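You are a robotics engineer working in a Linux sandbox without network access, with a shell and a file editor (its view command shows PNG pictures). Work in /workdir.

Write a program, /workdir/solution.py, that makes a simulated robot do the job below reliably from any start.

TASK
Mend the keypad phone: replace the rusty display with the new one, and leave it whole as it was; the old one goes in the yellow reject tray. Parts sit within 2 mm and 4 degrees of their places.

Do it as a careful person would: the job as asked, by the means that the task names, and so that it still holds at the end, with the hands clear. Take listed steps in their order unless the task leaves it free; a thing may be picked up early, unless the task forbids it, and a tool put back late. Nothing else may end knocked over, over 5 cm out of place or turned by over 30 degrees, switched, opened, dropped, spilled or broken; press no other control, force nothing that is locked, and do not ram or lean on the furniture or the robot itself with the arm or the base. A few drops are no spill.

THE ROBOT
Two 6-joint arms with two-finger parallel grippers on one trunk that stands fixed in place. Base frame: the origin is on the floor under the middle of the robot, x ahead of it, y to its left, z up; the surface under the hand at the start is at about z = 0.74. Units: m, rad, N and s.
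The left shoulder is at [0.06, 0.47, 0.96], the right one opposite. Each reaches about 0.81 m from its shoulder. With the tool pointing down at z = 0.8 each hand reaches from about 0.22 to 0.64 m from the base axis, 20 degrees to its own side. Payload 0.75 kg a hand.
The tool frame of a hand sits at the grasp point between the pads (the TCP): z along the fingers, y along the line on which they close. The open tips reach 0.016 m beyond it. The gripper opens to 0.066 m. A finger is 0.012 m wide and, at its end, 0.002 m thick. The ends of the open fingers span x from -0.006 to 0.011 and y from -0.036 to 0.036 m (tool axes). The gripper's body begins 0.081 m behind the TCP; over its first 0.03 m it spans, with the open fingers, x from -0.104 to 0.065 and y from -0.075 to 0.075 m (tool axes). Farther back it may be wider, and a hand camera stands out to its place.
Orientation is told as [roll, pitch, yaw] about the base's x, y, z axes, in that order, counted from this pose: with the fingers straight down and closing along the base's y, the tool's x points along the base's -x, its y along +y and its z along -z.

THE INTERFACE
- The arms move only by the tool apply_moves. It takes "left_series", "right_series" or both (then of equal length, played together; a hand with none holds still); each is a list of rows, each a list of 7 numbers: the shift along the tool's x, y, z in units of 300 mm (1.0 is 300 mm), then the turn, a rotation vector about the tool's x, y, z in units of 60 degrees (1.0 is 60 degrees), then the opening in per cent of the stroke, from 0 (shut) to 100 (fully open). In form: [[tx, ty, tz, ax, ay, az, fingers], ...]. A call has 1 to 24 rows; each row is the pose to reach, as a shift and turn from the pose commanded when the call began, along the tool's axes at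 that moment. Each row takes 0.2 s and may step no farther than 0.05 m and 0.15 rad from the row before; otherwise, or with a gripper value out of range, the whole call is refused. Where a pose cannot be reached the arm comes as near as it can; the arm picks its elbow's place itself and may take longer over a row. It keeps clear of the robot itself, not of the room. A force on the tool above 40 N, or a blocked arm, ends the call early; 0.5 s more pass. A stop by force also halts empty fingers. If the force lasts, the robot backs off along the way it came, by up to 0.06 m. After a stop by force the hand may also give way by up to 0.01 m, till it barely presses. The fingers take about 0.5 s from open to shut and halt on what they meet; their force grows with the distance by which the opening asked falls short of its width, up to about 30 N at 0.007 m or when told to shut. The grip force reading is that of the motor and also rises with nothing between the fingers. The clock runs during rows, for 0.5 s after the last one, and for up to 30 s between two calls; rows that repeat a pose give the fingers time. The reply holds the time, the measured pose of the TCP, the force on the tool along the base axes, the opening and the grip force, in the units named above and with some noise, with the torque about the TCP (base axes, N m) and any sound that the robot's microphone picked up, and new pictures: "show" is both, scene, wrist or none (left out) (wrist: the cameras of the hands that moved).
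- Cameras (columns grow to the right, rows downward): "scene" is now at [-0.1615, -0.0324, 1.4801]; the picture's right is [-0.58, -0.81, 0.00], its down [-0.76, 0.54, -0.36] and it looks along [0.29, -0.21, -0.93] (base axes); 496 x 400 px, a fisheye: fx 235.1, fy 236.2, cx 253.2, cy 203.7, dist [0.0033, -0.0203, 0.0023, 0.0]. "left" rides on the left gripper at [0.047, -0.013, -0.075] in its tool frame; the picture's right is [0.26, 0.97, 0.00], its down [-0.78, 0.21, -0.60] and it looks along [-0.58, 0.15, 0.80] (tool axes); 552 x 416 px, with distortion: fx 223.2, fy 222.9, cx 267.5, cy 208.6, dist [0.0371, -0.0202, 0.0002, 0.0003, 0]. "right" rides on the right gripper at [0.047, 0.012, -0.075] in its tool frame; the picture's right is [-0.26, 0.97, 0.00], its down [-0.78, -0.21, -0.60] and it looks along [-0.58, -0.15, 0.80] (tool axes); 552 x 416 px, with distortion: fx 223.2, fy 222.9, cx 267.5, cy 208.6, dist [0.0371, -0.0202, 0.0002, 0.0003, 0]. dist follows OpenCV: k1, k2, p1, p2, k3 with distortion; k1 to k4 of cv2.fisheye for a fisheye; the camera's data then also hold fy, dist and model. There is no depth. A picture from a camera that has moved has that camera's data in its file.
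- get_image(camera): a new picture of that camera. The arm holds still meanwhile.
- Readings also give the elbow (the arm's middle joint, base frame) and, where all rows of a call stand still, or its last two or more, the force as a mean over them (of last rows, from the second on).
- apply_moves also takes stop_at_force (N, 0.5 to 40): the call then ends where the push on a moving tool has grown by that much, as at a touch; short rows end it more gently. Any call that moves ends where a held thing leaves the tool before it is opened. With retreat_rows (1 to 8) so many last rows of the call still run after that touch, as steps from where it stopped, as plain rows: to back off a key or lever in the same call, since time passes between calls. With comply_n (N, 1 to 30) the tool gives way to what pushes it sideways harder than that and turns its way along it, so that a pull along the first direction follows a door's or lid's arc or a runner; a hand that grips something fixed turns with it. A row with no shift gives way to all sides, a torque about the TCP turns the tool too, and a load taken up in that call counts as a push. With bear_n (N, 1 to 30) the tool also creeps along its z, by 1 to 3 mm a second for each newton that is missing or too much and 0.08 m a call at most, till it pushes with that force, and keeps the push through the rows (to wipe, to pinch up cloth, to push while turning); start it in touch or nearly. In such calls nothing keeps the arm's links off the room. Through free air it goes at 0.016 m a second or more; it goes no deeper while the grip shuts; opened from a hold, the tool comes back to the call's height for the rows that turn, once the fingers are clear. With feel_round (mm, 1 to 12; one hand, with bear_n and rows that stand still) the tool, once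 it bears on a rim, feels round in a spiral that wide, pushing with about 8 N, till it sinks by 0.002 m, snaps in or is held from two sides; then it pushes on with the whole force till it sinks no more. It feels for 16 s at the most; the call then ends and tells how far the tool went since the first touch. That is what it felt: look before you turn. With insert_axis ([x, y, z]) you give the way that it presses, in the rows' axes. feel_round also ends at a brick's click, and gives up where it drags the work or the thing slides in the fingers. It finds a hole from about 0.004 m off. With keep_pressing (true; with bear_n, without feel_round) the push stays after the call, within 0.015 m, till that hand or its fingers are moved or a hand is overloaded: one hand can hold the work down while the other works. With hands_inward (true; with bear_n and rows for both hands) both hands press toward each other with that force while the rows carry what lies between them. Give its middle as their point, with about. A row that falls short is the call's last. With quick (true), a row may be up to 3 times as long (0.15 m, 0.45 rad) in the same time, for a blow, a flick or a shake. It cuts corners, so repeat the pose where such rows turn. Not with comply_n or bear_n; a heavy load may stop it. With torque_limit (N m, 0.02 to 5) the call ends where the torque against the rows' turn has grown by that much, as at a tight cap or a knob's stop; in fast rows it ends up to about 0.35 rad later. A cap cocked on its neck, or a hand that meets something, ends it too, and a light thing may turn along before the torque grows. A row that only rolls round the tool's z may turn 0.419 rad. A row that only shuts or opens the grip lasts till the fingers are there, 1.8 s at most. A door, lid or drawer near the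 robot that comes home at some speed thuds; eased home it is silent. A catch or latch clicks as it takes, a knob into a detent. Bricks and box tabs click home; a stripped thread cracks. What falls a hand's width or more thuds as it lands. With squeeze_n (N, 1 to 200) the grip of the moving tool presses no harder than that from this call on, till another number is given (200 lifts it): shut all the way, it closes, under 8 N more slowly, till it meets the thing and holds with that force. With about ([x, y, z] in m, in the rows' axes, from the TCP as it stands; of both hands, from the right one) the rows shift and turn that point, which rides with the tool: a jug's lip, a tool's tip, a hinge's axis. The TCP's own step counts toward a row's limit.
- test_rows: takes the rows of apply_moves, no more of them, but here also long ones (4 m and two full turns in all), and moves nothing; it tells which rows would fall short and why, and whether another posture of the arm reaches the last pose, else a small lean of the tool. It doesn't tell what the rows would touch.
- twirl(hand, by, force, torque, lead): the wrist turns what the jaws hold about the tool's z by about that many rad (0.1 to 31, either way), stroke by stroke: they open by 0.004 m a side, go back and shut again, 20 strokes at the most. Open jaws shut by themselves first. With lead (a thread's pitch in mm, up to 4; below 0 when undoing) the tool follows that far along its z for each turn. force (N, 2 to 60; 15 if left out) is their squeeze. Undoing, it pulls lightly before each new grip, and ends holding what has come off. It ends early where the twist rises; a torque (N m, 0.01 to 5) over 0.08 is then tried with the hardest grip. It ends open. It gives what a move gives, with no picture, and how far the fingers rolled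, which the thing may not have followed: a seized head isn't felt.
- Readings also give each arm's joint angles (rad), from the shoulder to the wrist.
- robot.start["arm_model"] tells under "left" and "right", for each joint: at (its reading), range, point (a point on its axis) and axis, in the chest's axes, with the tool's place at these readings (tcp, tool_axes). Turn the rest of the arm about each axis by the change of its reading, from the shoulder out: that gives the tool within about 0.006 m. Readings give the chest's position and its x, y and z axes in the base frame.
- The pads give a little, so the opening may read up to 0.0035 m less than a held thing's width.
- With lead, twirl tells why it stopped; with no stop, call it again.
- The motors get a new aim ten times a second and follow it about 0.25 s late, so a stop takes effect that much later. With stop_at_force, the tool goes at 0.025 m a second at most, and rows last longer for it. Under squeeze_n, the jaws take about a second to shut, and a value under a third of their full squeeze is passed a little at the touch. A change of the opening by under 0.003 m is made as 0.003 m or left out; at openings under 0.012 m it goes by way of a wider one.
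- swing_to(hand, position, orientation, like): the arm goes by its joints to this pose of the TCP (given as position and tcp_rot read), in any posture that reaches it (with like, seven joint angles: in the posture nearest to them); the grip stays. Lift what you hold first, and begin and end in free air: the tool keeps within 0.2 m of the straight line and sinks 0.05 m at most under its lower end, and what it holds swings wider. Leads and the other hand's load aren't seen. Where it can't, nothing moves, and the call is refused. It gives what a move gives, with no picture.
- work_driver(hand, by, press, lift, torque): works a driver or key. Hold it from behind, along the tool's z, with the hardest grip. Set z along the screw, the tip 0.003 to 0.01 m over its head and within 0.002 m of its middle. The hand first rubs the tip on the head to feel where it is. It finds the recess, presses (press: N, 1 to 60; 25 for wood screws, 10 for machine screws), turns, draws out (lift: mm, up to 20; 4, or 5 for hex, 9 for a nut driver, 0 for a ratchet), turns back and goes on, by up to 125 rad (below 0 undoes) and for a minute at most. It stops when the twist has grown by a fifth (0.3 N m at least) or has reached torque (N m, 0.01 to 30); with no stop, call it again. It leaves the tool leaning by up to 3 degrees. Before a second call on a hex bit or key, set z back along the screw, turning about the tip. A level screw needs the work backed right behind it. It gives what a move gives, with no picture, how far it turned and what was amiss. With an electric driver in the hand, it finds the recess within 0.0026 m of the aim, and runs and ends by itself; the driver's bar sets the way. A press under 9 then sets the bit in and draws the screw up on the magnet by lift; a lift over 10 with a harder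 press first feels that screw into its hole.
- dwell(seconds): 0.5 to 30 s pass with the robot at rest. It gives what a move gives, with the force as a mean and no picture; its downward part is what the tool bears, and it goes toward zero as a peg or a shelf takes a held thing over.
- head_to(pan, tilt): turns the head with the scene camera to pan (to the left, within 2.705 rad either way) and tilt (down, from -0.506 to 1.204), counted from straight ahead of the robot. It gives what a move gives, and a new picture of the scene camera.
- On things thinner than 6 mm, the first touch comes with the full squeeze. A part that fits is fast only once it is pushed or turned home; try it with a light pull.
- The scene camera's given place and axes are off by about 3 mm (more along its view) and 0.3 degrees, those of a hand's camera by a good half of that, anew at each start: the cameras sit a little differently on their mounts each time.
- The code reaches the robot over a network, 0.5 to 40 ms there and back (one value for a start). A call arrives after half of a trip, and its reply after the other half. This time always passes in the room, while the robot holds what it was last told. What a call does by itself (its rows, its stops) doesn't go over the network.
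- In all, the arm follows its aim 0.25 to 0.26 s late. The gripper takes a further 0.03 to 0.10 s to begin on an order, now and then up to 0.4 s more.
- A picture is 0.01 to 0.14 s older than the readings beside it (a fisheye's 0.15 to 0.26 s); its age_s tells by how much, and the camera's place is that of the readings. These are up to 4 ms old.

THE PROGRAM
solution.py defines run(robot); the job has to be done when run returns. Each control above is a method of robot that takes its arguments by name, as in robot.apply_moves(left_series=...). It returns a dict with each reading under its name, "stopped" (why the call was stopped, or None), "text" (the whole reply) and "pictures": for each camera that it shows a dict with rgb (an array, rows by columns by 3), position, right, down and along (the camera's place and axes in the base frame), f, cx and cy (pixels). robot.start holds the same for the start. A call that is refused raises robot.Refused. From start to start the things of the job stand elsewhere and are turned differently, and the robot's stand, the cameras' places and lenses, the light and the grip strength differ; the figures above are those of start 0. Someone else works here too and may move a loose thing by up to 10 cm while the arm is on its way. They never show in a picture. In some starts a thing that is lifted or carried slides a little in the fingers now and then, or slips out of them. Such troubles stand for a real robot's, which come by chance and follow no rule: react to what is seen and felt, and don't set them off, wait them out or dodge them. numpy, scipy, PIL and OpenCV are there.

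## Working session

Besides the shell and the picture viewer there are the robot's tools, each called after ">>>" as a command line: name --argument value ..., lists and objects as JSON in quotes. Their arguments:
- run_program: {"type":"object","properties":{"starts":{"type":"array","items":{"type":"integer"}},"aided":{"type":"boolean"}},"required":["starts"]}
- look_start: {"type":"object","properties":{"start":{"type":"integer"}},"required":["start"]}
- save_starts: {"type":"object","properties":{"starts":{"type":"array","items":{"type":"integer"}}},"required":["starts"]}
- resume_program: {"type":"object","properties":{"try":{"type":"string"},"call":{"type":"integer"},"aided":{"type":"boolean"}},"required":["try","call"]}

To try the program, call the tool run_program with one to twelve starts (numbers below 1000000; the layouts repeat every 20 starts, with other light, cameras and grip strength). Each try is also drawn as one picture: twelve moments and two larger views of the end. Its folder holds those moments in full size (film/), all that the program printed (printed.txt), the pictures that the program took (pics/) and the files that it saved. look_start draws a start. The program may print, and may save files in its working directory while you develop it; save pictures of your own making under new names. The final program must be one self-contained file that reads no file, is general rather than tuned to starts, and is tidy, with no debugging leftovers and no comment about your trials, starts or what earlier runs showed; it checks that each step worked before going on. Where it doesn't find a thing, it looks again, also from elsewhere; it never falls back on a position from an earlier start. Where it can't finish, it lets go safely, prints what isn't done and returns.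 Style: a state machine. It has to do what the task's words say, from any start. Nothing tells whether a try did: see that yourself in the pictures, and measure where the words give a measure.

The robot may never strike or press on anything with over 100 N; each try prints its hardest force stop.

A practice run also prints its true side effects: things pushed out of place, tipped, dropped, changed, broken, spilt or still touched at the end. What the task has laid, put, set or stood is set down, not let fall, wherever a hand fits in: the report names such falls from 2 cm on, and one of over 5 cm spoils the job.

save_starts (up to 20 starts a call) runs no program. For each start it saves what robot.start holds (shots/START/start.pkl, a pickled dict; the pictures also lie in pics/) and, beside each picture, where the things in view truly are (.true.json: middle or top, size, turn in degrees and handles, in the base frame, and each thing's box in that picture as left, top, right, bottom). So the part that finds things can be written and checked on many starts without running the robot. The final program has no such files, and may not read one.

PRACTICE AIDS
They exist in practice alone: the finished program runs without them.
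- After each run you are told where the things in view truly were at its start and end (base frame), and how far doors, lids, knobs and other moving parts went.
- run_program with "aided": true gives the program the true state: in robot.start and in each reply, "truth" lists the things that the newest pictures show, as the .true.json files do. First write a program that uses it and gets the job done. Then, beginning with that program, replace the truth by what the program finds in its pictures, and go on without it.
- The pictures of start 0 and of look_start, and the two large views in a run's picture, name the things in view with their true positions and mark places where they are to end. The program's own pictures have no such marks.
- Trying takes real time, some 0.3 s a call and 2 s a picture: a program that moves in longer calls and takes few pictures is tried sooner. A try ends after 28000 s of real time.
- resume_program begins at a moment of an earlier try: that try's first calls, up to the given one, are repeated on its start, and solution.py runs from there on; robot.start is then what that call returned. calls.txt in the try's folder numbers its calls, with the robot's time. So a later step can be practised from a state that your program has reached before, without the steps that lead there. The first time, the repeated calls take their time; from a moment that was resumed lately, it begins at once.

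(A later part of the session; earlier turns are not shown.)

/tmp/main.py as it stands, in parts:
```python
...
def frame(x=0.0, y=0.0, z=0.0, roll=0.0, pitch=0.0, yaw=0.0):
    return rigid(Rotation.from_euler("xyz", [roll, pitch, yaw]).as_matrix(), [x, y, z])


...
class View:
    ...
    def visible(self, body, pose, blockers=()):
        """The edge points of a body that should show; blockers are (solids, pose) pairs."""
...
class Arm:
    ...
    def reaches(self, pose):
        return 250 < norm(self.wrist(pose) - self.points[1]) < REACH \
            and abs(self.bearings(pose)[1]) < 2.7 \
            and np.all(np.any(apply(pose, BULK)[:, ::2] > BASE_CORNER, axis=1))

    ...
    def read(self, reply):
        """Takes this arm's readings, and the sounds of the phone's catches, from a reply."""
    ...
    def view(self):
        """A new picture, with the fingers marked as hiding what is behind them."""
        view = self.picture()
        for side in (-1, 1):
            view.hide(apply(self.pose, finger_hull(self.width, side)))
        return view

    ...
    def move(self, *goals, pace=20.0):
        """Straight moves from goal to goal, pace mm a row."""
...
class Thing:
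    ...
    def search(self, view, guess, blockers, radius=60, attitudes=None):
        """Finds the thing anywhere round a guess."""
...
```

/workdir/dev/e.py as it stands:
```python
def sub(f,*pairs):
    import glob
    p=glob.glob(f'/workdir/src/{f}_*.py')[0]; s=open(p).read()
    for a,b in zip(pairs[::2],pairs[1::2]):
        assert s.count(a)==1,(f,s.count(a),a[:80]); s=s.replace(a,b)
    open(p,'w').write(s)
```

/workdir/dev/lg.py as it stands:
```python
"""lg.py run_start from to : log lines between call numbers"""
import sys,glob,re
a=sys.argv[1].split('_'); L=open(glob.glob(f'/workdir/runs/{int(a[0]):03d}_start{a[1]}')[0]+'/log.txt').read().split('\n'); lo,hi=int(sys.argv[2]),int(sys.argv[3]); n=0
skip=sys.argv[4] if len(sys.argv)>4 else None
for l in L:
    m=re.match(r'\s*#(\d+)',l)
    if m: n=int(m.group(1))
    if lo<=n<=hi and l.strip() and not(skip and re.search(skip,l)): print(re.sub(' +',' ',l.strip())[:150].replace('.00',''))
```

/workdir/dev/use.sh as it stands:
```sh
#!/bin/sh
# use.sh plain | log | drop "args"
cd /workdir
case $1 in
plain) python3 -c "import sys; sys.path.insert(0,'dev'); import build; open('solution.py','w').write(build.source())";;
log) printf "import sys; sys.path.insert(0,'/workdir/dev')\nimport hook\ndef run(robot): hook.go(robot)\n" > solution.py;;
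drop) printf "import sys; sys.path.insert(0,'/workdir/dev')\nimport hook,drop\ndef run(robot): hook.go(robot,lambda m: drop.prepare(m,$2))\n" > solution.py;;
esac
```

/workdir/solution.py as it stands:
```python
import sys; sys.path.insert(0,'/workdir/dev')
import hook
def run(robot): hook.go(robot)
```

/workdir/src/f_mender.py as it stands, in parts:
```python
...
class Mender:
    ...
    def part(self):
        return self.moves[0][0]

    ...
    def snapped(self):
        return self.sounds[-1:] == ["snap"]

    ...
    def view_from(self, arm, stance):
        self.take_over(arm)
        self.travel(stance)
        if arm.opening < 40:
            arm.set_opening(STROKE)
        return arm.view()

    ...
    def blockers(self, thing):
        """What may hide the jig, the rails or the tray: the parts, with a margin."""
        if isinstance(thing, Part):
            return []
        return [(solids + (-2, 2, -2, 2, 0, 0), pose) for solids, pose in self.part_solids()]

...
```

View /workdir/runs/043_start68/film.png

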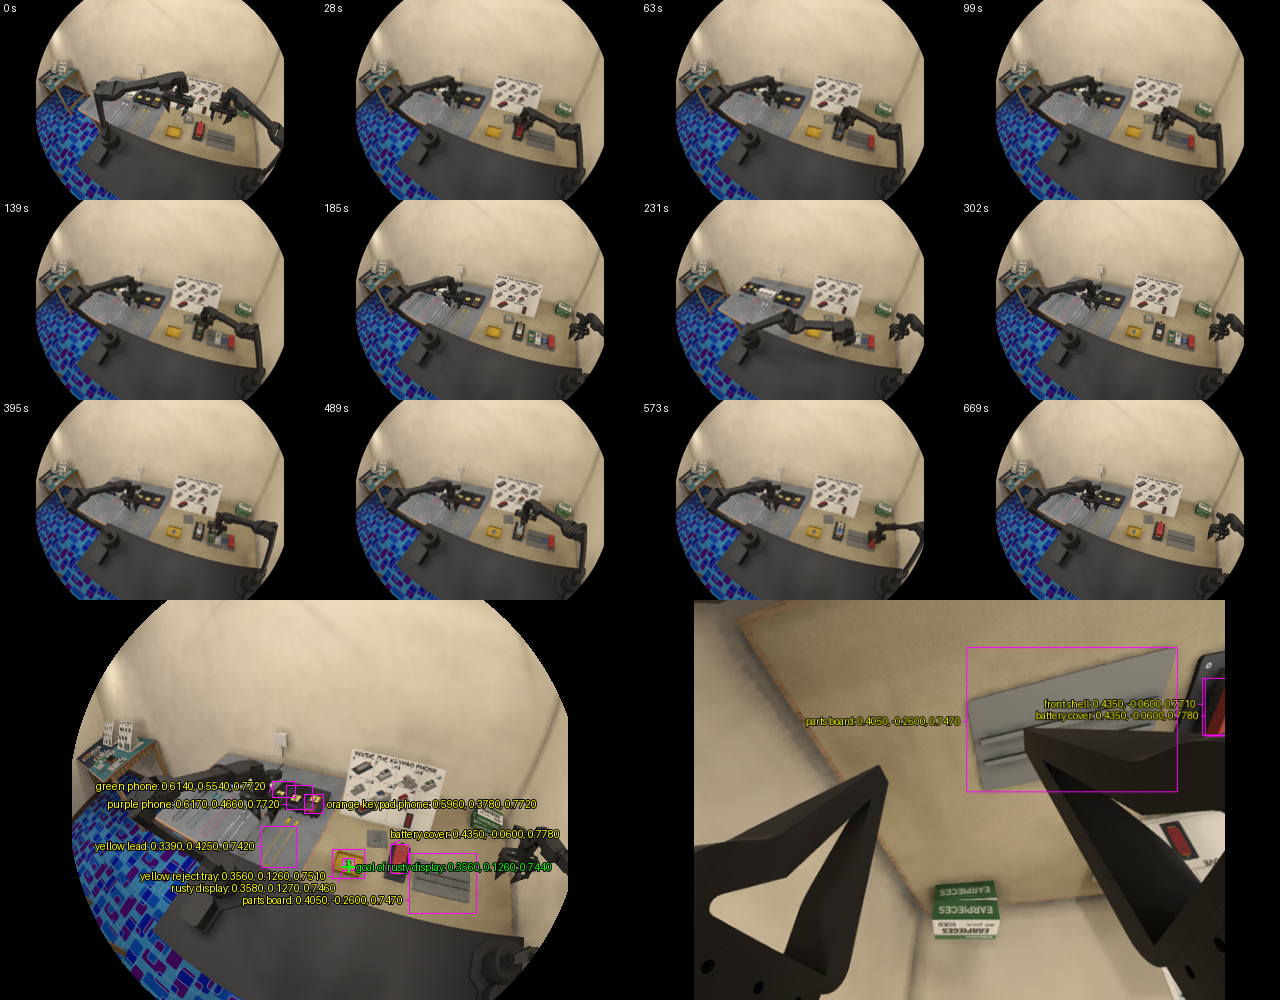

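```bash
cd /workdir; echo 60; grep -n "##\|== " runs/043_start60/log.txt | sed -n '/chassis > jig/,$p' | head -40; echo 63; python3 dev/lg.py 43_63 150 235 'move|steer|open|push' | cut -c1-170 | head -90
```

```text
60
459:#348 == look chassis > jig
462:#350 == pick chassis > jig
478:#363 == insert chassis > jig
547:#397 == look chassis > jig
552:#400 == press chassis > jig
564:   ## heard: snap
566:   ## heard: pop
597:   ## heard: snap
600:#441 == look chassis > jig
606:#445 == look battery > jig
610:#448 == pick battery > jig
626:#461 == put_aside battery > jig
628:#461 == lay battery > jig
645:#474 == refasten battery > jig
666:#493 == look battery > jig
672:#498 == pick battery > jig
692:#515 == insert battery > jig
741:#539 == look battery > jig
746:#542 == look cover > jig
749:#544 == pick cover > jig
765:#557 == insert cover > jig
850:#599 == look cover > jig
855:#602 == press cover > jig
867:   ## heard: snap
870:#614 == look cover > jig
876:#618 == finish
63
#152 rusty display ok 0.94/187/0.9 n3 [409.33 -167.28 769.66 | -11 2 -36]
#152 == pick rusty display > reject tray
plan right 0 [313.44 33.81 744 | 0 0 108]
#155 rusty display ok 0.97/187/0.9 n1 [409.24 -166.37 770.22 | -6 1 -34]
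#157 rusty display ok 0.97/187/0.9 n1 [408.92 -166.64 770.61 | -2 -0 -33]
#159 rusty display ok 0.97/187/0.9 n1 [408.98 -166.37 770.74 | -0 -2 -33]
#161 rusty display ok 0.97/185/0.9 n1 [409.04 -166.50 770.91 | 0 -2 -32]
seen rusty display pick [0.02 0.03 -0.07 | -1 -1 0] 1
#163 rusty display ok 0.97/149/0.9 n1 [409.36 -166.57 770.90 | -0 -3 -29]
-- lift
#165 == lay rusty display > reject tray
#168 rusty display ok 0.97/149/0.9 n1 [311.99 32.69 788.95 | -3 -2 105]
#168 reject tray ok 0.72/90/0.4 n1 [313.05 28.14 734.23 | -10 1 22]
-- touch_down
-- release
#176 == look rusty display > reject tray
#178 rusty display ok 0.97/187/0.9 n9 [314.72 28.53 746.53 | -1 4 16]
#179 reject tray ok 1/114/0.9 n7 [313.92 24.55 741.68 | 4 22 22]
#179 == look new display > jig
#185 new display ok 1/187/0.9 n5 [452.24 32.05 750.39 | 41 -63 -467]
level left [-2.57 -0.92 0 | -25 70 -1] trim [ 8. 20. -28. -18. -2. 39.]
#187 new display NO 0.98/41/0.8 n7 [453.24 30.57 751.56 | -0 11 -474]
#187 new display NO 0/0 n0
#192 new display NO 0/0 n0
#194 new display NO 0/0 n0
#196 new display NO 0/0 n0
#198 new display NO 0/0 n0
#202 new display NO 0/0 n0
#206 new display NO 0/0 n0
#208 new display NO 0/0 n0
#210 new display NO 0/0 n0
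#212 new display NO 0/0 n0
#216 new display NO 0/0 n0
PRINT new display to jig: the new display is not to be seen
#216 == recover new display > jig
-- release
#219 == look new display > jig
#225 new display ok 1/165/0.9 n3 [449.86 30.77 750.82 | 3 2 -467]
level left [0.03 -0.14 -0 | -4 -1 0] trim [ 7. 16. -19. -16. -9. 38.]
#227 new display ok 1/25/0.6 n6 [453.38 30.27 751.50 | 2 8 -465]
square left [453.38 30.27 751.50 | 2 8 -465] -> [448.92 30.21 751.50 | 2 8 -541] trim [ 7. 16. -20. -16. -9. -38.]
#227 == pick new display > jig
#233 new display ok 1/187/0.9 n4 [448.99 30.21 750.67 | -5 -1 -544]
level left [0.04 0.25 0 | 5 -1 0] trim [ 9. 21. -29. -20. -1. -36.]
plan left 0.05 relay [274 -72 740 | 0 0 0]
```

```bash
cd /workdir; sed -n 547,606p runs/043_start60/log.txt | cut -c1-150; python3 dev/lg.py 43_63 179 190 | cut -c1-170; python3 dev/ov.py x 43_63:185 43_63:187 43_63:192 43_63:227
```

```text
#397 == look chassis > jig
  move [-0.37 1.01 0.72 | 4 -4 1] f [ 0.6  0.3 -2.3]
    #399 chassis ok 1.00/204/0.9 n7 [384.26 -116.48 774.09 | 9 -2 -29]
    #400 jig ok 1.00/271/0.9 n1 [384.69 -116.26 739.51 | -0 1 -21]
  seen chassis look [-0.46 -0.25 1.88 | 9 -3 -8] [0.68 2.26] True
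#400 == press chassis > jig
  open 0 -> 0.0 [359.44 -113.97 854.94 | 2 -4 -23] f [0.2 1.  0. ]
  move [-0.12 -0.51 -0.74 | 1 1 -3] f [-1.2 -1.8  1.6]
    #403 chassis ok 0.99/105/0.9 n1 [383.97 -115.49 774.73 | 10 -5 -29]
  -- touch_down
  move [-0.28 -0.52 -0.50 | -2 0 -1] f [-1.3  0.2  1.4]
  steer [-0.20 -0.10 -0.27 | -2 0 -1] f [0.4 1.  0.4]
  steer [-0.22 -0.09 0.04 | -2 1 -1] f [ 0.2 -0.1  1. ]
  steer [-0.52 0.66 -0.02 | -1 -1 -1] f [ 0.9 -0.6  1. ]
  steer [0.16 -0.33 -0.10 | -1 -1 -1] f [1.1 0.2 1.8]
  steer [0.04 -0.63 0.31 | -1 -1 -0] f [ 0.6 -0.1  1. ]
  steer [0.24 -0.42 1.32 | -1 -1 -0] f [ 0.7 -0.7  5.4]
   ## heard: snap
  push [-10] [384.21 -116.08 779.89 | 12 -11 -29] f [ 2.1  2.8 13.4]
   ## heard: pop
  move [-0.48 -0.06 -0.40 | 1 1 -0] f [ 1.   0.8 -2.2]
  open 0 -> 0.0 [383.42 -116.55 799.30 | 13 -10 -29] f [ 2.   2.1 -0.3]
  move [-2.35 0.20 -1.14 | 0 -0 2] f [ 2.4  2.9 -0.7]
    #415 chassis ok 0.88/42/0.7 n1 [383.04 -116.60 774.85 | 9 -6 -26]
  -- touch_down
  move [-0.27 -1.06 0.72 | 1 1 1] f [-0.8 -0.5  0.4]
  steer [-0.21 -1.04 -0.14 | 1 2 1] f [-0.1 -0.4  1.1]
  steer [0.69 0.03 0.56 | -2 5 1] f [-2.5 -2.2  0.6]
  steer [-0.56 0.06 -0.81 | -6 8 1] f [-1.4 -2.7  0.4]
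  steer [0.05 0.69 0.21 | -6 7 1] f [-0.7 -1.6  0.1]
  steer [0.11 0.83 0.33 | -4 7 2] f [-0.9 -0.8  1.1]
  steer [0.40 1.03 0.57 | 0 3 2] f [2.2 1.6 5.9]
  push [-10] [348.52 -114.83 779.52 | 13 -6 -24] f [ 1.8  2.4 15.6]
  push [-14] [348.54 -114.90 779.53 | 14 -8 -24] f [ 2.5  3.9 19.1]
  push [-18] [348.54 -114.96 779.45 | 16 -10 -24] f [ 3.2  3.3 24.3]
  push [-22] [348.64 -115.00 779.36 | 18 -12 -26] f [ 3.2  2.5 29.3]
  push [-26] [348.57 -114.99 779.38 | 17 -14 -25] f [ 0.5  0.9 32.1]
  move [-0.34 0.03 -1.03 | 0 2 -2] f [ 0.5  0.4 -2.2]
  open 0 -> 0.0 [348.05 -114.83 798.57 | 18 -14 -30] f [ 1.1  1.3 -0.4]
  move [0.74 0.48 0.76 | 1 -2 -4] f [ 1.   0.1 -1.6]
  move [-1.18 0.54 0.07 | 2 -2 -2] f [-2.3 -2.1  0.2]
  move [-1.43 -0.52 -0.34 | -1 1 3] f [ 0.2 -0.8  1.8]
    #433 chassis ok 1.00/100/0.8 n1 [384.21 -114.89 774.55 | 9 -9 -26]
  -- touch_down
  move [0.45 0.12 -0.27 | 2 -1 2] f [-2.1 -2.5 -0.1]
  steer [0.34 0.22 0.94 | 2 -1 2] f [-2.2 -2.1  0.5]
  steer [0.21 0.22 0.19 | 6 -4 1] f [0.7 1.3 1. ]
  steer [0.01 0.11 -0.08 | 5 -4 1] f [-1.8 -1.9  1.3]
  steer [0.49 0.55 1.12 | 7 -4 1] f [-3.5 -4.   4.5]
  push [-10] [396.95 -114.81 782.68 | 16 -13 -23] f [ 0.9  1.  15.9]
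   ## heard: snap
  push [-14] [396.55 -115.24 781.99 | 14 -13 -23] f [-1.  -0.4 21.4]
  move [0.12 0.94 -0.68 | -1 3 -1] f [ 0.8  0.8 -1.9]
#441 == look chassis > jig
  move [-1.61 -0.12 0.66 | -1 -1 1] f [ 2.2  0.9 -1.1]
  open 66.0 -> 65.9 [357.55 -114.26 854.25 | -3 -3 -26] f [-0.6 -1.3 -0.7]
    #444 chassis ok 1.00/204/0.9 n6 [384.52 -116.48 772.96 | 11 1 -13]
    #445 jig ok 0.99/276/0.9 n1 [384.75 -116.60 739.60 | -1 1 -21]
  seen chassis look [-0.27 0.10 0.66 | 12 -0 8] [0.56 0.94] True
#445 == look battery > jig
#179 reject tray ok 1/114/0.9 n7 [313.92 24.55 741.68 | 4 22 22]
#179 == look new display > jig
move [-0.69 -1.39 -1.39 | -6 4 1] f [-0.4 2. -2. ]
move [-1.14 0.31 -0.24 | 0 3 -4] f [-4.6 5.5 -0.3]
move [-0.07 0.65 -1.59 | 4 -1 -3] f [-0.1 -0.4 1.4]
#185 new display ok 1/187/0.9 n5 [452.24 32.05 750.39 | 41 -63 -467]
level left [-2.57 -0.92 0 | -25 70 -1] trim [ 8. 20. -28. -18. -2. 39.]
move [0.40 2.13 -2.37 | 2 1 1] f [ 4.5 -4.1 -1.1]
#187 new display NO 0.98/41/0.8 n7 [453.24 30.57 751.56 | -0 11 -474]
#187 new display NO 0/0 n0
move [1.04 1.75 0.22 | 2 -2 9] f [ 0.2 0.3 -2.2]
move [-1.94 -0.84 -1.78 | -1 4 2] f [-1.6 -2.8 -0.1]
move [0.76 1.09 -1.07 | -0 -0 -2] f [-0.8 0.4 1.9]
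```

View /workdir/pics/v.png

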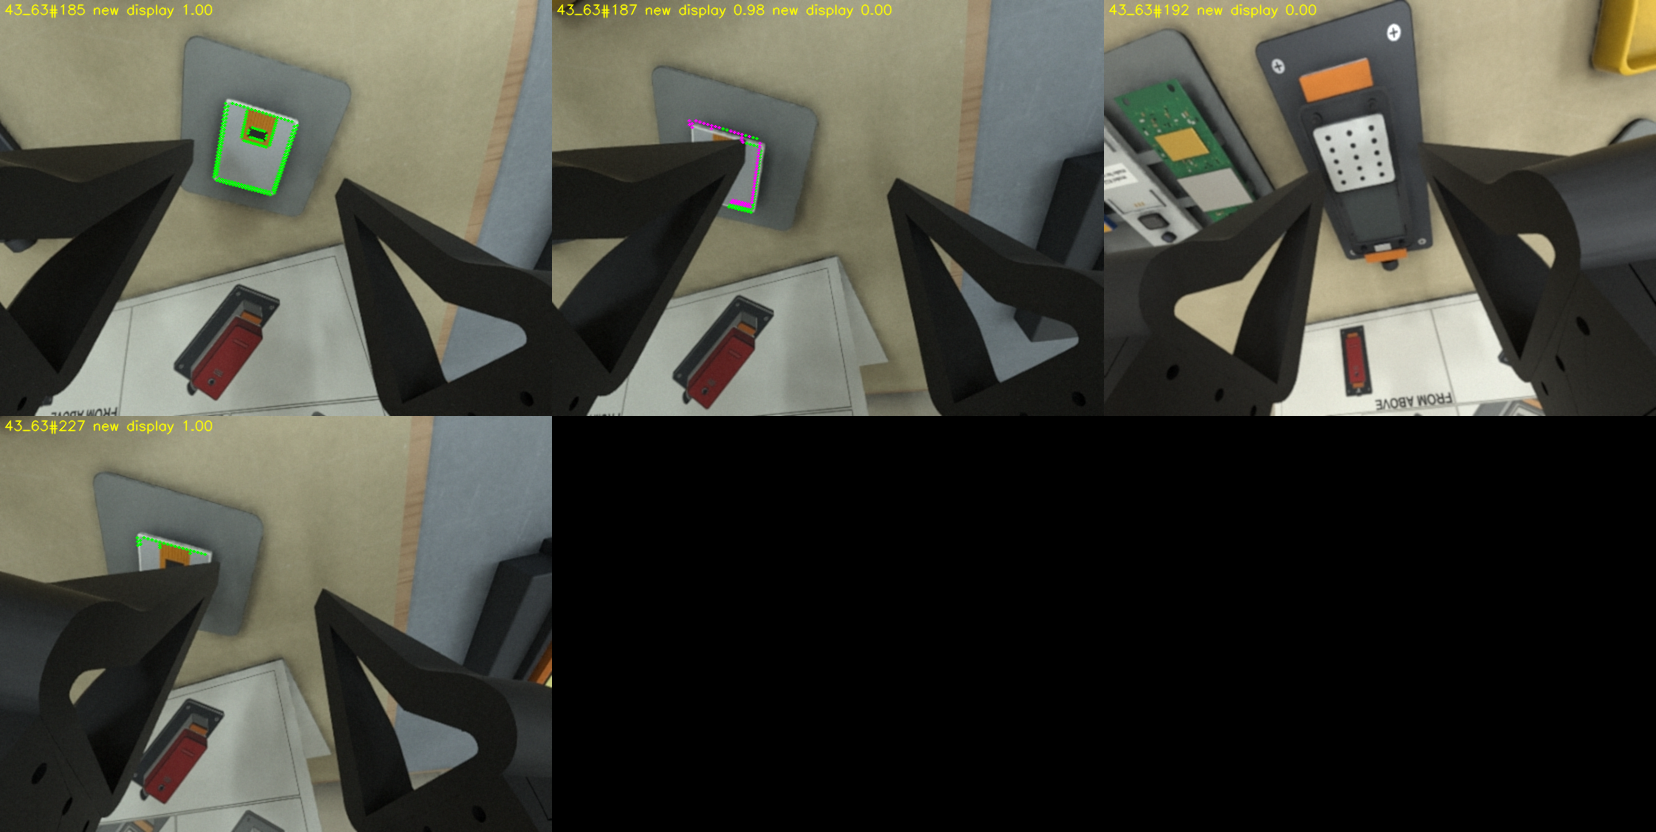

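```bash
cd /workdir; for f in runs/043_*/log.txt runs/033_*/log.txt; do echo -n "$(echo $f | cut -d/ -f2) "; grep -B1 "^  square" $f | grep -o "[a-z]* \(ok\|NO\) [0-9./]*" | tr '\n' ' '; echo; done; echo; for f in runs/043_*/log.txt; do echo -n "$(echo $f | cut -d/ -f2) "; grep "seen chassis look" $f | tail -1 | tr '\n' ' '; grep "seen board look" $f | tail -1| cut -c14-; done; grep -c "heard: pop" runs/043_*/log.txt
```

```text
043_start60 cover ok 1.00/160/0.9 display ok 0.96/205/0.9 
043_start61 cover ok 1.00/159/0.9 display ok 0.96/120/0.9 
043_start62 cover ok 0.99/155/0.9 display ok 0.95/127/0.9 
043_start63 cover ok 1.00/163/0.9 display ok 1.00/25/0.6 
043_start64 cover ok 1.00/139/0.9 display ok 0.97/205/0.9 
043_start65 cover ok 1.00/156/0.9 display ok 0.96/159/0.9 
043_start66 cover ok 1.00/139/0.9 display ok 0.98/187/0.9 
043_start67 cover ok 1.00/161/0.9 display ok 1.00/120/0.9 
043_start68 cover ok 1.00/160/0.9 display ok 0.94/120/0.9 
043_start69 cover ok 1.00/161/0.9 display ok 1.00/122/0.9 
033_start40 cover ok 1.00/161/0.9 display ok 0.97/205/0.9 
033_start41 cover ok 1.00/156/0.9 display ok 0.96/122/0.9 
033_start44 cover ok 1.00/135/0.9 display ok 0.97/205/0.9 
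033_start45 cover ok 1.00/156/0.9 display ok 0.96/158/0.9 
033_start46 cover ok 1.00/159/0.9 display ok 0.97/202/0.9 
033_start47 cover ok 1.00/151/0.9 display ok 0.99/138/0.9 
033_start48 cover ok 1.00/158/0.9 display ok 0.95/118/0.9 
033_start49 cover ok 1.00/158/0.9 
033_start50 cover ok 0.98/162/0.9 display ok 0.97/205/0.9 
033_start51 cover ok 1.00/159/0.9 display ok 0.97/187/0.9 

043_start60   seen chassis look [-0.27 0.10 0.66 | 12 -0 8] [0.56 0.94] True look [-0.34 0.46 0.38 | -13 -8 -1] [0.53 1.06] True
043_start61   seen chassis look [-0.07 0.05 0.34 | 12 0 4] [0.26 0.63] True look [-0.18 0.31 0.17 | -9 -5 -2] [0.42 0.64] True
043_start62   seen chassis look [0.01 0.06 0.02 | 22 -1 -12] [0.74 0.57] True look [-0.14 0.21 -0.10 | -3 -8 -0] [0.22 0.42] True
043_start63   seen chassis look [-0.24 0.03 0.44 | 8 -1 5] [0.36 0.69] True look [-0.17 0.39 0.52 | -9 -2 -0] [0.4  0.81] True
043_start64   seen chassis look [-0.13 0.03 -0.13 | 24 -3 -10] [0.57 0.56] True look [0.22 -0.01 -0.12 | 0 -9 -6] [0.35 0.36] True
043_start65   seen chassis look [-0.13 0.03 0.10 | 17 -1 -4] [0.27 0.55] True look [0.14 0.37 0.02 | -5 -6 -1] [0.42 0.46] True
043_start66   seen chassis look [-0.24 -0.01 0.45 | 14 -0 -3] [0.3 0.8] True look [0.01 0.32 0.24 | -1 -3 -1] [0.39 0.44] True
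043_start67   seen chassis look [-0.44 0.16 1.06 | 3 1 3] [0.52 1.18] True look [-0.26 0.34 0.51 | -18 -3 -1] [0.41 1.03] True
043_start68   seen chassis look [0.18 -0.01 -0.32 | 17 -3 7] [0.43 0.25] True look [-0.11 -0.19 -0.16 | -2 -12 5] [0.46 0.53] True
043_start69   seen chassis look [-0.44 0.12 0.96 | 10 0 0] [0.44 1.2 ] True look [-0.07 0.40 0.68 | -10 -3 -1] [0.44 1.04] True
runs/043_start60/log.txt:3
runs/043_start61/log.txt:2
runs/043_start62/log.txt:2
runs/043_start63/log.txt:2
runs/043_start64/log.txt:2
runs/043_start65/log.txt:2
runs/043_start66/log.txt:2
runs/043_start67/log.txt:2
runs/043_start68/log.txt:2
runs/043_start69/log.txt:2
```

```bash
cd /workdir; sed -n '/== look cover > jig/,$p' runs/043_start67/log.txt | grep -v "steer\|  move\|  open\|jig ok\|cover ok" | awk '/miss/{last=$0;n++;next}{if(n)print last" (x"n")";n=0;print}' | cut -c1-150
```

```text
#459 == look cover > jig
#461 == pick cover > jig
  plan right 0.00  [433.46 -118.40 770.06 | -1 -2 -39]
  -- lift
#478 == insert cover > jig
  -- hover
  miss [0.47 -0.72 16.53 | 2 -3 1] (x3)
  -- glide
  miss [0.54 0.57 1.24 | 13 2 3] (x23)
  push [-4] [417.21 -115.98 776.46 | -15 12 -40] f [ 2.3  2.6 11.3]
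  -- release
#534 == look cover > jig
  seen cover look [0.31 -0.13 1.92 | -25 17 5] [0.46 3.54] False
#537 == pick cover > jig
  plan right 0.00  [433.83 -118.15 769.27 | -1 1 -42]
  -- lift
#554 == insert cover > jig
  -- hover
  miss [-0.93 -0.80 14.88 | -1 1 -3] (x2)
  -- glide
  miss [0.49 0.44 1.42 | -4 2 7] (x13)
  push [-4] [416.62 -116.01 779.38 | -31 -61 -31] f [-0.2 -0.3 12.7]
  -- release
#588 == look cover > jig
  seen cover look [-0.61 -0.22 2.15 | -18 15 -2] [0.66 3.48] False
#591 == pick cover > jig
  plan right 0.00  [433.91 -118.19 769.28 | -2 1 -42]
  -- lift
#604 == insert cover > jig
  -- hover
  miss [-0.63 -0.62 16.27 | 3 0 -2] (x3)
  -- glide
  miss [0.49 0.57 1.05 | 12 1 2] (x15)
  push [-4] [416.30 -116.11 776.10 | -11 -1 -35] f [ 1.8  1.3 12.3]
  -- release
#644 == look cover > jig
  seen cover look [-0.22 -0.11 2.02 | -14 17 -2] [0.26 3.37] False
#647 == pick cover > jig
  plan right 0.00  [433.84 -118.26 769.47 | -1 1 -42]
  -- lift
#662 == insert cover > jig
  -- hover
  miss [0.08 -1.13 16.27 | 3 -3 1] (x3)
  -- glide
  miss [-0.24 0.02 1.05 | 7 5 3] (x18)
  push [-4] [414.64 -116.52 776.91 | -15 -0 -33] f [1.2 1.1 9.6]
  -- release
#708 == look cover > jig
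  seen cover look [-0.50 -0.40 2.04 | -19 12 4] [0.64 3.23] True
#711 == press cover > jig
  -- touch_down
  push [-10] [434.66 -115.12 787.94 | -20 -2 -32] f [-2.1 -2.1 16.8]
   ## heard: snap
  push [-14] [434.03 -115.65 787.14 | -20 -1 -32] f [ 0.4 -0.7 20.2]
#725 == look cover > jig
  seen cover look [-0.11 -0.12 0.81 | -17 16 6] [0.46 2.16] True
#729 == finish
```

```bash
cd /workdir; python3 - <<'E'
import glob,re,numpy as np,collections
D=collections.defaultdict(list)
for f in sorted(glob.glob('runs/0[34]*/log.txt')):
    if int(f[5:8])<31: continue
    L=open(f).read().split('\n'); st=''
    for i,l in enumerate(L):
        m=re.search(r'== (\w+)',l)
        if m and m.group(1)!='look': st=m.group(1)
        m=re.match(r'\s+seen (.*) look \[(.*)\|(.*)\] \[\s*([-\d.]+)\s+([-\d.]+)\s*\] (\w+)',l)
        if m and st in('insert','press'): D[m.group(1),st].append((float(m.group(4)),float(m.group(5)),float(m.group(2).split()[2]),m.group(6),f[5:-8]))
for k,v in sorted(D.items()):
    a=np.array([x[:3] for x in v]); print(k,len(v),'aside',np.percentile(a[:,0],[50,90,100]).round(1),'above',np.percentile(a[:,1],[0,50,90,100]).round(1),'mid',np.percentile(a[:,2],[0,50,90,100]).round(1))
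    print('    not:',[x[:3]+x[4:] for x in v if x[3]=='False'])
E
```

```text
('battery', 'insert') 36 aside [0.4 0.5 0.6] above [-0.3  0.2  0.6  1.1] mid [-0.6 -0.2  0.2  0.5]
    not: []
('board', 'insert') 38 aside [0.4 0.5 0.8] above [0.2 0.6 1.1 1.2] mid [-0.2  0.2  0.6  0.7]
    not: []
('chassis', 'insert') 42 aside [0.5 0.9 2.3] above [1.3 1.9 3.7 4.8] mid [0.6 1.3 1.9 2.3]
    not: [(0.59, 3.81, 0.66, '034_start19'), (1.23, 4.29, 0.68, '034_start19'), (2.28, 4.81, 1.25, '034_start19'), (1.98, 3.94, 0.56, '034_start19'), (0.84, 4.17, 0.61, '034_start19')]
('chassis', 'press') 37 aside [0.3 0.6 0.8] above [0.2 0.6 1.  1.2] mid [-0.3  0.2  0.7  1.1]
    not: []
('cover', 'insert') 39 aside [0.6 0.9 1.3] above [1.8 2.5 3.3 3.5] mid [1.  1.5 2.  2.2]
    not: [(0.78, 3.34, 2.24, '036_start13'), (0.46, 3.54, 1.92, '043_start67'), (0.66, 3.48, 2.15, '043_start67'), (0.26, 3.37, 2.02, '043_start67')]
('cover', 'press') 35 aside [0.4 0.7 1.1] above [0.3 1.1 2.  2.2] mid [-0.3  0.1  0.7  1. ]
    not: []
('new display', 'insert') 43 aside [0.3 0.4 0.8] above [-0.7 -0.2  0.1  0.2] mid [-0.9 -0.3 -0.2 -0.1]
    not: []
```

```bash
cd /workdir; grep -n "reject tray\|== \|-- " runs/043_start68/log.txt | sed -n '/rusty display > reject/,/new display > jig/p' | cut -c1-140 | head -50; grep "reject tray \(ok\|NO\)" runs/043_start68/log.txt | tail -4;  grep "plan\|aside" runs/043_start68/log.txt
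```

```text
193:#154 == look rusty display > reject tray
196:    #159 reject tray ok 1.00/135/0.9 n1 [356.02 118.68 739.94 | -16 11 27]
198:    #161 reject tray ok 1.00/138/0.9 n2 [356.31 118.16 739.24 | -19 11 27]
203:#165 == pick rusty display > reject tray
220:  -- lift
223:#183 == lay rusty display > reject tray
226:  -- touch_down
235:  -- release
238:#195 == look rusty display > reject tray
241:#197 == pick rusty display > reject tray
265:  -- lift
268:#222 == lay rusty display > reject tray
272:    #225 reject tray ok 1.00/79/0.9 n1 [354.23 118.25 740.02 | 2 -27 17]
273:  -- touch_down
282:  -- release
285:#235 == look rusty display > reject tray
288:    #238 reject tray ok 1.00/111/0.8 n1 [356.29 116.80 738.93 | -8 -21 24]
289:#238 == look new display > jig
    #159 reject tray ok 1.00/135/0.9 n1 [356.02 118.68 739.94 | -16 11 27]
    #161 reject tray ok 1.00/138/0.9 n2 [356.31 118.16 739.24 | -19 11 27]
    #225 reject tray ok 1.00/79/0.9 n1 [354.23 118.25 740.02 | 2 -27 17]
    #238 reject tray ok 1.00/111/0.8 n1 [356.29 116.80 738.93 | -8 -21 24]
  plan right 0.00  [401.56 -344.41 756.09 | -1 -3 -12]
  plan right 0.00  [402.31 -284.42 756.02 | -1 -3 -12]
  plan right 0.00  [403.12 -228.05 756.34 | -1 -1 -12]
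  plan right 0.00  [403.79 -168.74 755.79 | -0 0 -12]
  plan right 0.00 relay [286.00 -84.00 740.00 | 0 0 0]
  plan left 0.20  [357.25 119.75 744.00 | 0 0 27]
  plan left 0.45 relay [286.00 0.00 740.00 | 0 0 0]
  plan right 0.00  [455.86 -63.60 769.00 | 0 0 -12]
  plan right 0.00  [435.42 -62.63 772.83 | -0 4 -12]
  plan right 0.00  [434.92 -63.13 772.33 | 0 2 -11]
  plan right 0.00  [418.87 -62.84 777.47 | -2 1 -11]
  plan right 0.00  [418.87 -62.84 777.47 | -2 1 -11]
  plan right 0.00  [434.90 -63.33 769.61 | -1 1 -11]
```

```bash
cd /workdir; sed -n 265,345p runs/043_start68/log.txt | cut -c1-130; sed -n '/== insert cover/,/== press/p' runs/043_start68/log.txt | grep -v "steer\|jig ok\|cover ok" | cut -c1-110 | head -60
```

```text
  -- lift
  move [-0.20 1.64 -1.08 | 4 1 1] f [ 2.7 -7.2 -2. ]
  move [-0.36 -3.14 8.01 | -11 -1 2] f [-0.7  1.4 -1.1]
#222 == lay rusty display > reject tray
  move [-5.37 14.83 -5.10 | 10 1 -2] f [ 2.  -5.5 -1.4]
  move [-1.09 1.11 -0.30 | -1 1 4] f [ 2.4 -2.8 -0.8]
    #225 rusty display ok 0.97/148/0.9 n1 [355.90 120.68 788.10 | -1 -1 31]
    #225 reject tray ok 1.00/79/0.9 n1 [354.23 118.25 740.02 | 2 -27 17]
  -- touch_down
  move [-0.05 0.05 -1.46 | 4 -0 -0] f [1.  0.2 1.4]
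  steer [-0.26 0.05 -1.06 | 4 -0 -0] f [-0.4 -1.   1.7]
  steer [-0.36 0.05 0.33 | 4 -0 -0] f [-0.3  0.   0.4]
  steer [-0.45 0.22 0.22 | 3 -1 -3] f [ 0.  -0.7  0.8]
  steer [-0.16 -0.74 0.51 | 0 -2 -3] f [ 0.  -1.5  1.6]
  steer [-0.56 -0.85 1.11 | 0 -2 1] f [0.  0.  1.5]
  steer [-0.64 -0.98 1.60 | -1 -4 -2] f [-0.6 -0.3  3.7]
  steer [0.04 -1.13 2.38 | -4 -4 -2] f [-2.9  1.7  7.9]
  -- release
  open 45.0 -> 44.8 [355.03 117.34 746.09 | -3 -204 17] f [ 0.3 -0.1  0.6]
  move [0.23 -0.87 1.62 | -4 -1 7] f [-0.1 -0.5 -1.8]
#235 == look rusty display > reject tray
  move [-1.20 1.61 -0.66 | -2 -0 -6] f [-2.5  2.3 -0.1]
    #237 rusty display ok 0.97/187/0.9 n9 [358.14 116.99 743.87 | -3 -31 15]
    #238 reject tray ok 1.00/111/0.8 n1 [356.29 116.80 738.93 | -8 -21 24]
#238 == look new display > jig
  move [0.44 0.37 0.93 | 6 1 7] f [ 1.  -1.6 -1.3]
  move [-2.11 -0.45 -0.66 | 1 -3 -0] f [-3.5 -3.2  0.4]
    #243 new display NO 0/0 n0
  move [-0.76 -0.35 -0.82 | 0 -1 1] f [ 0.   0.9 -1.5]
  move [-0.91 1.89 1.23 | 1 6 -2] f [-1.9  4.9  0.3]
  move [-2.00 4.12 -4.03 | 13 8 -1] f [-1.9  3.2  1.2]
    #249 new display NO 0/0 n0
  move [1.22 -3.65 4.64 | -13 -2 3] f [ 3.5 -6.5 -0.3]
  move [1.82 2.80 -1.78 | 2 -2 3] f [-4.3  5.2 -0.3]
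  move [0.45 -1.28 0.50 | 4 -0 -4] f [-0.6  0.8  1.3]
    #253 new display ok 1.00/169/0.9 n2 [521.22 40.48 756.80 | -10 -39 227]
  move [-1.42 -2.97 2.43 | -5 3 -4] f [ 0.5 -0.2 -2.4]
    #255 new display ok 0.94/187/0.8 n4 [522.79 40.00 758.19 | -6 -40 230]
  level left [-1.78 0.08 0.00 | 2 40 0] trim [ -1.  46. -99.  13.  83.  -8.]
#255 == pick new display > jig
  move [-8.41 9.37 -4.84 | 7 12 -0] f [ 0.  -0.3 -1.3]
  move [-0.59 -0.70 1.69 | -5 2 2] f [-3.6  5.   0.7]
  move [-0.48 0.26 -0.50 | -0 1 1] f [ 0.7 -1.   1. ]
    #262 new display ok 0.92/187/0.8 n4 [522.50 38.41 758.19 | -3 -4 233]
  level left [-0.16 0.11 0.00 | 3 4 0] trim [  -1.   51. -110.   15.   93.  -12.]
  plan left 0.45 relay [286.00 0.00 740.00 | 0 0 0]
  open 45.0 -> 44.8 [491.53 34.44 797.17 | 46 -341 227] f [ 2.5 -3.  -0.5]
  move [0.57 1.19 0.17 | -1 3 1] f [-4.7  4.1  0. ]
    #265 new display ok 1.00/187/0.9 n1 [522.08 40.79 758.20 | 1 -2 240]
  move [-1.98 1.00 -2.84 | 6 9 1] f [-2.4  3.2  1.7]
    #267 new display ok 1.00/185/0.9 n1 [522.38 40.26 757.93 | -0 -3 241]
  move [-0.15 -0.00 1.49 | -1 -2 1] f [-2.2  3.1  0.5]
    #269 new display ok 0.99/187/0.9 n1 [522.34 40.30 757.83 | -0 -3 242]
  steer [0.55 -0.98 0.83 | -3 -3 -3] f [-2.7  3.6  0.9]
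    #271 new display ok 0.99/187/0.9 n1 [522.20 40.44 757.92 | 0 -5 242]
  steer [1.15 -1.25 2.26 | -3 -3 -1] f [-2.5  3.2  0. ]
    #273 new display ok 0.99/187/0.9 n1 [522.17 40.57 757.95 | 0 -5 241]
  steer [-0.97 1.10 -2.79 | 6 7 -2] f [ 2.8 -4.9 -0.5]
    #275 new display ok 1.00/182/0.9 n1 [522.45 40.34 757.80 | -0 -6 242]
  steer [-0.99 1.13 -2.23 | 5 6 -2] f [-1.8  2.8 -0.1]
    #277 new display ok 1.00/184/0.9 n1 [522.38 40.42 757.77 | -0 -7 242]
  steer [-0.57 0.34 -0.99 | 2 5 -2] f [-1.7  3.2  0.1]
    #279 new display ok 1.00/187/0.9 n1 [522.44 40.43 757.69 | -0 -8 241]
  steer [-0.40 0.09 -0.62 | 0 5 -2] f [-2.6  2.5  0.5]
    #281 new display ok 1.00/187/0.9 n1 [522.42 40.50 757.70 | 0 -8 241]
  open 0 -> 36.7 [522.46 39.78 760.38 | 45 -455 239] f [ 4.9 -5.6  1.9]
    #283 new display ok 0.97/139/0.9 n1 [522.62 40.03 758.01 | -8 -11 242]
  -- lift
  move [-0.55 1.62 -0.65 | 5 3 3] f [ 1.3 -1.8 -2.3]
  move [0.04 -0.30 0.95 | -2 5 -1] f [-0.1 -0.4 -2. ]
#285 == lay new display > jig
  move [0.20 -0.66 0.79 | -5 -5 -2] f [-0.1 -0.3 -1.5]
  move [0.24 -0.85 -1.19 | -2 -6 0] f [ 1.1 -4.7 -1.9]
  -- touch_down
  move [0.75 2.04 -1.50 | 4 3 4] f [-0.4  0.2  0.7]
  steer [0.10 -0.51 1.04 | 3 8 6] f [0.2 2.9 0.5]
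  steer [-0.09 -0.27 0.80 | 6 8 5] f [0.5 3.6 0.6]
  steer [0.10 -0.76 2.29 | 5 8 5] f [-1.   4.5  3.8]
  steer [0.76 -2.41 3.80 | 3 5 2] f [-2.9  6.6  9.3]
  -- release
  open 45.0 -> 44.8 [285.56 -1.94 746.25 | 5 -440 5] f [0.  1.9 0. ]
#566 == insert cover > jig
  move [-0.47 -0.12 -0.33 | -1 2 2] f [ 0.3  0.1 -2.3]
  move [-2.43 -0.82 -0.73 | -2 4 -4] f [-3.3 -3.4  0.5]
  -- hover
  miss [-2.40 -1.12 28.20 | 1 4 -3]
  move [0.98 -0.08 -0.83 | -0 -6 7] f [ 0.5 -0.6  0.3]
  miss [0.59 -0.20 15.32 | 1 -6 8]
  move [0.25 -0.41 -0.40 | 5 0 -3] f [-0.1  0.7  0.4]
  miss [0.13 -0.83 15.63 | 5 2 -2]
  -- glide
  miss [0.13 -0.84 15.52 | 5 3 -2]
  miss [-2.57 -0.75 13.37 | 2 6 -5]
  miss [-0.02 -0.44 14.38 | 1 8 -5]
  miss [-0.17 -0.73 12.82 | -1 10 -5]
  miss [0.48 0.12 13.15 | 2 8 -5]
  miss [0.65 0.33 11.56 | 1 9 -5]
  miss [0.66 0.36 11.53 | 2 9 -5]
  miss [0.66 0.37 11.54 | 2 9 -5]
  miss [0.63 0.33 11.54 | 2 9 -4]
  miss [-0.66 -1.22 11.81 | -5 15 -5]
  miss [0.62 0.23 13.67 | -1 12 -5]
  miss [0.07 -0.49 13.74 | -4 15 -5]
  miss [0.71 0.29 14.55 | -2 13 -4]
  miss [0.82 0.37 15.06 | -2 14 -4]
  miss [1.10 0.65 16.66 | -2 14 -4]
  miss [0.62 -0.03 16.77 | -5 17 -5]
  miss [1.16 0.63 16.66 | -2 16 -5]
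  miss [0.59 -0.09 16.82 | -5 18 -5]
  miss [0.98 0.51 16.74 | -2 16 -4]
  miss [-2.23 -3.18 11.64 | -11 23 -5]
  miss [-2.02 -1.81 8.88 | -3 15 -11]
  miss [-1.99 -1.81 8.48 | 2 8 -11]
  -- lift
  move [0.03 0.66 1.96 | 3 0 1] f [ 0.4 -0.3 -1.4]
  move [0.77 0.81 -0.29 | -2 0 3] f [ 2.3  0.8 -1.5]
  -- hover
  miss [-0.88 -1.74 28.22 | 1 6 -9]
  move [-0.22 0.85 0.23 | 0 -5 4] f [1.5 0.3 0.7]
  miss [-0.05 0.80 16.34 | 1 -5 5]
  -- glide
  miss [-0.05 0.80 16.30 | 1 -5 5]
  miss [-0.88 -0.08 14.95 | -1 -2 5]
  miss [-0.97 -0.20 14.24 | -1 -2 8]
  miss [-0.91 -0.10 14.54 | -5 1 8]
  miss [-0.79 -0.05 14.52 | -4 1 7]
  miss [0.82 -1.35 14.51 | -4 1 10]
  miss [1.39 -0.74 14.53 | -4 2 8]
  miss [1.02 -0.58 14.03 | -5 1 7]
  miss [1.05 -0.43 14.03 | -5 1 7]
  miss [0.39 0.32 13.94 | -4 2 8]
  miss [0.40 0.32 13.81 | -5 2 8]
  miss [0.44 0.41 11.47 | -7 4 7]
  miss [0.47 0.51 11.14 | -7 4 8]
  miss [0.01 -0.04 11.08 | -9 6 8]
  miss [0.62 0.77 11.01 | -5 3 8]
  miss [0.52 0.72 11.00 | -5 3 8]
  miss [-0.00 0.15 10.88 | -8 6 8]
  miss [0.66 0.93 10.90 | -4 2 8]
  miss [-0.03 0.11 10.65 | -7 5 8]
  miss [0.19 0.38 10.31 | -5 3 8]
```

```bash
cd /workdir/dev; python3 - <<'E'
from e import sub
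sub('e','''        self.sunk = min(0.7 * guide, 3.2)               # lower than this, its guides hold it
        self.leeway = 3.1 if snaps else 1.6             # how far off its seat it may seem to be
''','''        self.sunk = min(0.7 * guide, 4)                 # lower than this, its guides hold it
        self.leeway = self.sunk if snaps else 1.6       # how far off its seat it may seem to be
''')
sub('f','''        if "pop" in self.sounds and self.place is self.jig:
''','''        if self.heard("pop") and self.place is self.jig:
''',
'''    def snapped(self):
        return self.sounds[-1:] == ["snap"]
''','''    def heard(self, sound):
        """Whether this was the last sound of a catch: "snap" as it takes, "pop" as it gives."""
        return self.sounds[-1:] == [sound]
''',
'not part.snaps or self.snapped())','not part.snaps or self.heard("snap"))',
'if not self.snapped():','if not self.heard("snap"):',
'return self.snapped()','return self.heard("snap")',
'''            if not thing.search(self.view_from(arm, stance), guess, self.blockers(thing)):
                return False
''','''            view = self.view_from(arm, stance)
            if not thing.search(view, guess, self.blockers(thing)):
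                return False
''',
'''        return self.calibrate(arm, thing)

    def calibrate(self, arm, thing):
        """Trims the arm's readings by a thing just seen; tells whether that is still in sight."""
''','''        return self.calibrate(arm, thing, view)

    def calibrate(self, arm, thing, view):
        """Trims the arm's readings by a thing just seen; tells whether that is still in sight."""
        steps = [frame(x, y * arm.sign) for x, y in ((0, 45), (0, -45), (-32, 32), (32, 32))]
        step = max(steps, key=lambda step: arm.reaches(step @ arm.pose)
                   * min(len(view.visible(thing.body, inv(step) @ thing.pose)), 100))
''',
'''            arm.move(frame(y=45 * arm.sign) @ start)
''','''            arm.move(step @ start)
''')
E
sed -n '/def calibrate/,/def part_solids/p' ../src/f_mender.py
```

```text
    def calibrate(self, arm, thing, view):
        """Trims the arm's readings by a thing just seen; tells whether that is still in sight."""
        steps = [frame(x, y * arm.sign) for x, y in ((0, 45), (0, -45), (-32, 32), (32, 32))]
        step = max(steps, key=lambda step: arm.reaches(step @ arm.pose)
                   * min(len(view.visible(thing.body, inv(step) @ thing.pose)), 100))
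        if thing is self.jig:
            thing.pose, arm.levelled = arm.level(thing.pose, TABLE), True
        elif not arm.levelled and not thing.handled and thing.score > SURE:
            thing.pose = arm.level(thing.pose, thing.pose[2, 3])
        if not arm.squared and thing in self.parts and thing.score > SURE:
            start, before = arm.pose, thing.pose
            arm.move(step @ start)
            if not self.follow(arm.view(), thing, 30):
                return False
            thing.pose = arm.square((arm.pose - start)[:3, 3], before, thing.pose)
        return True

    def part_solids(self, but=None):
```

```bash
cd /workdir/dev; python3 - <<'E'
from e import sub
sub('f','''        steps = [frame(x, y * arm.sign) for x, y in ((0, 45), (0, -45), (-32, 32), (32, 32))]
        step = max(steps, key=lambda step: arm.reaches(step @ arm.pose)
                   * min(len(view.visible(thing.body, inv(step) @ thing.pose)), 100))
        if thing is self.jig:
''','''        seen = thing.pose
        if thing is self.jig:
''',
'''            start, before = arm.pose, thing.pose
            arm.move(step @ start)
''','''            start, before = arm.pose, thing.pose
            steps = [frame(x, y * arm.sign) for x, y in ((0, 45), (0, -45), (-32, 32), (32, 32))]
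            shown = [len(view.visible(thing.body, inv(step) @ seen)) * arm.reaches(step @ start)
                     for step in steps]
            arm.move(steps[np.minimum(shown, 100).argmax()] @ start)
''')
E
cd ..; awk 'length>100{print FILENAME":"FNR": "length}' src/*.py; dev/use.sh log
```

```text
(no output)
```

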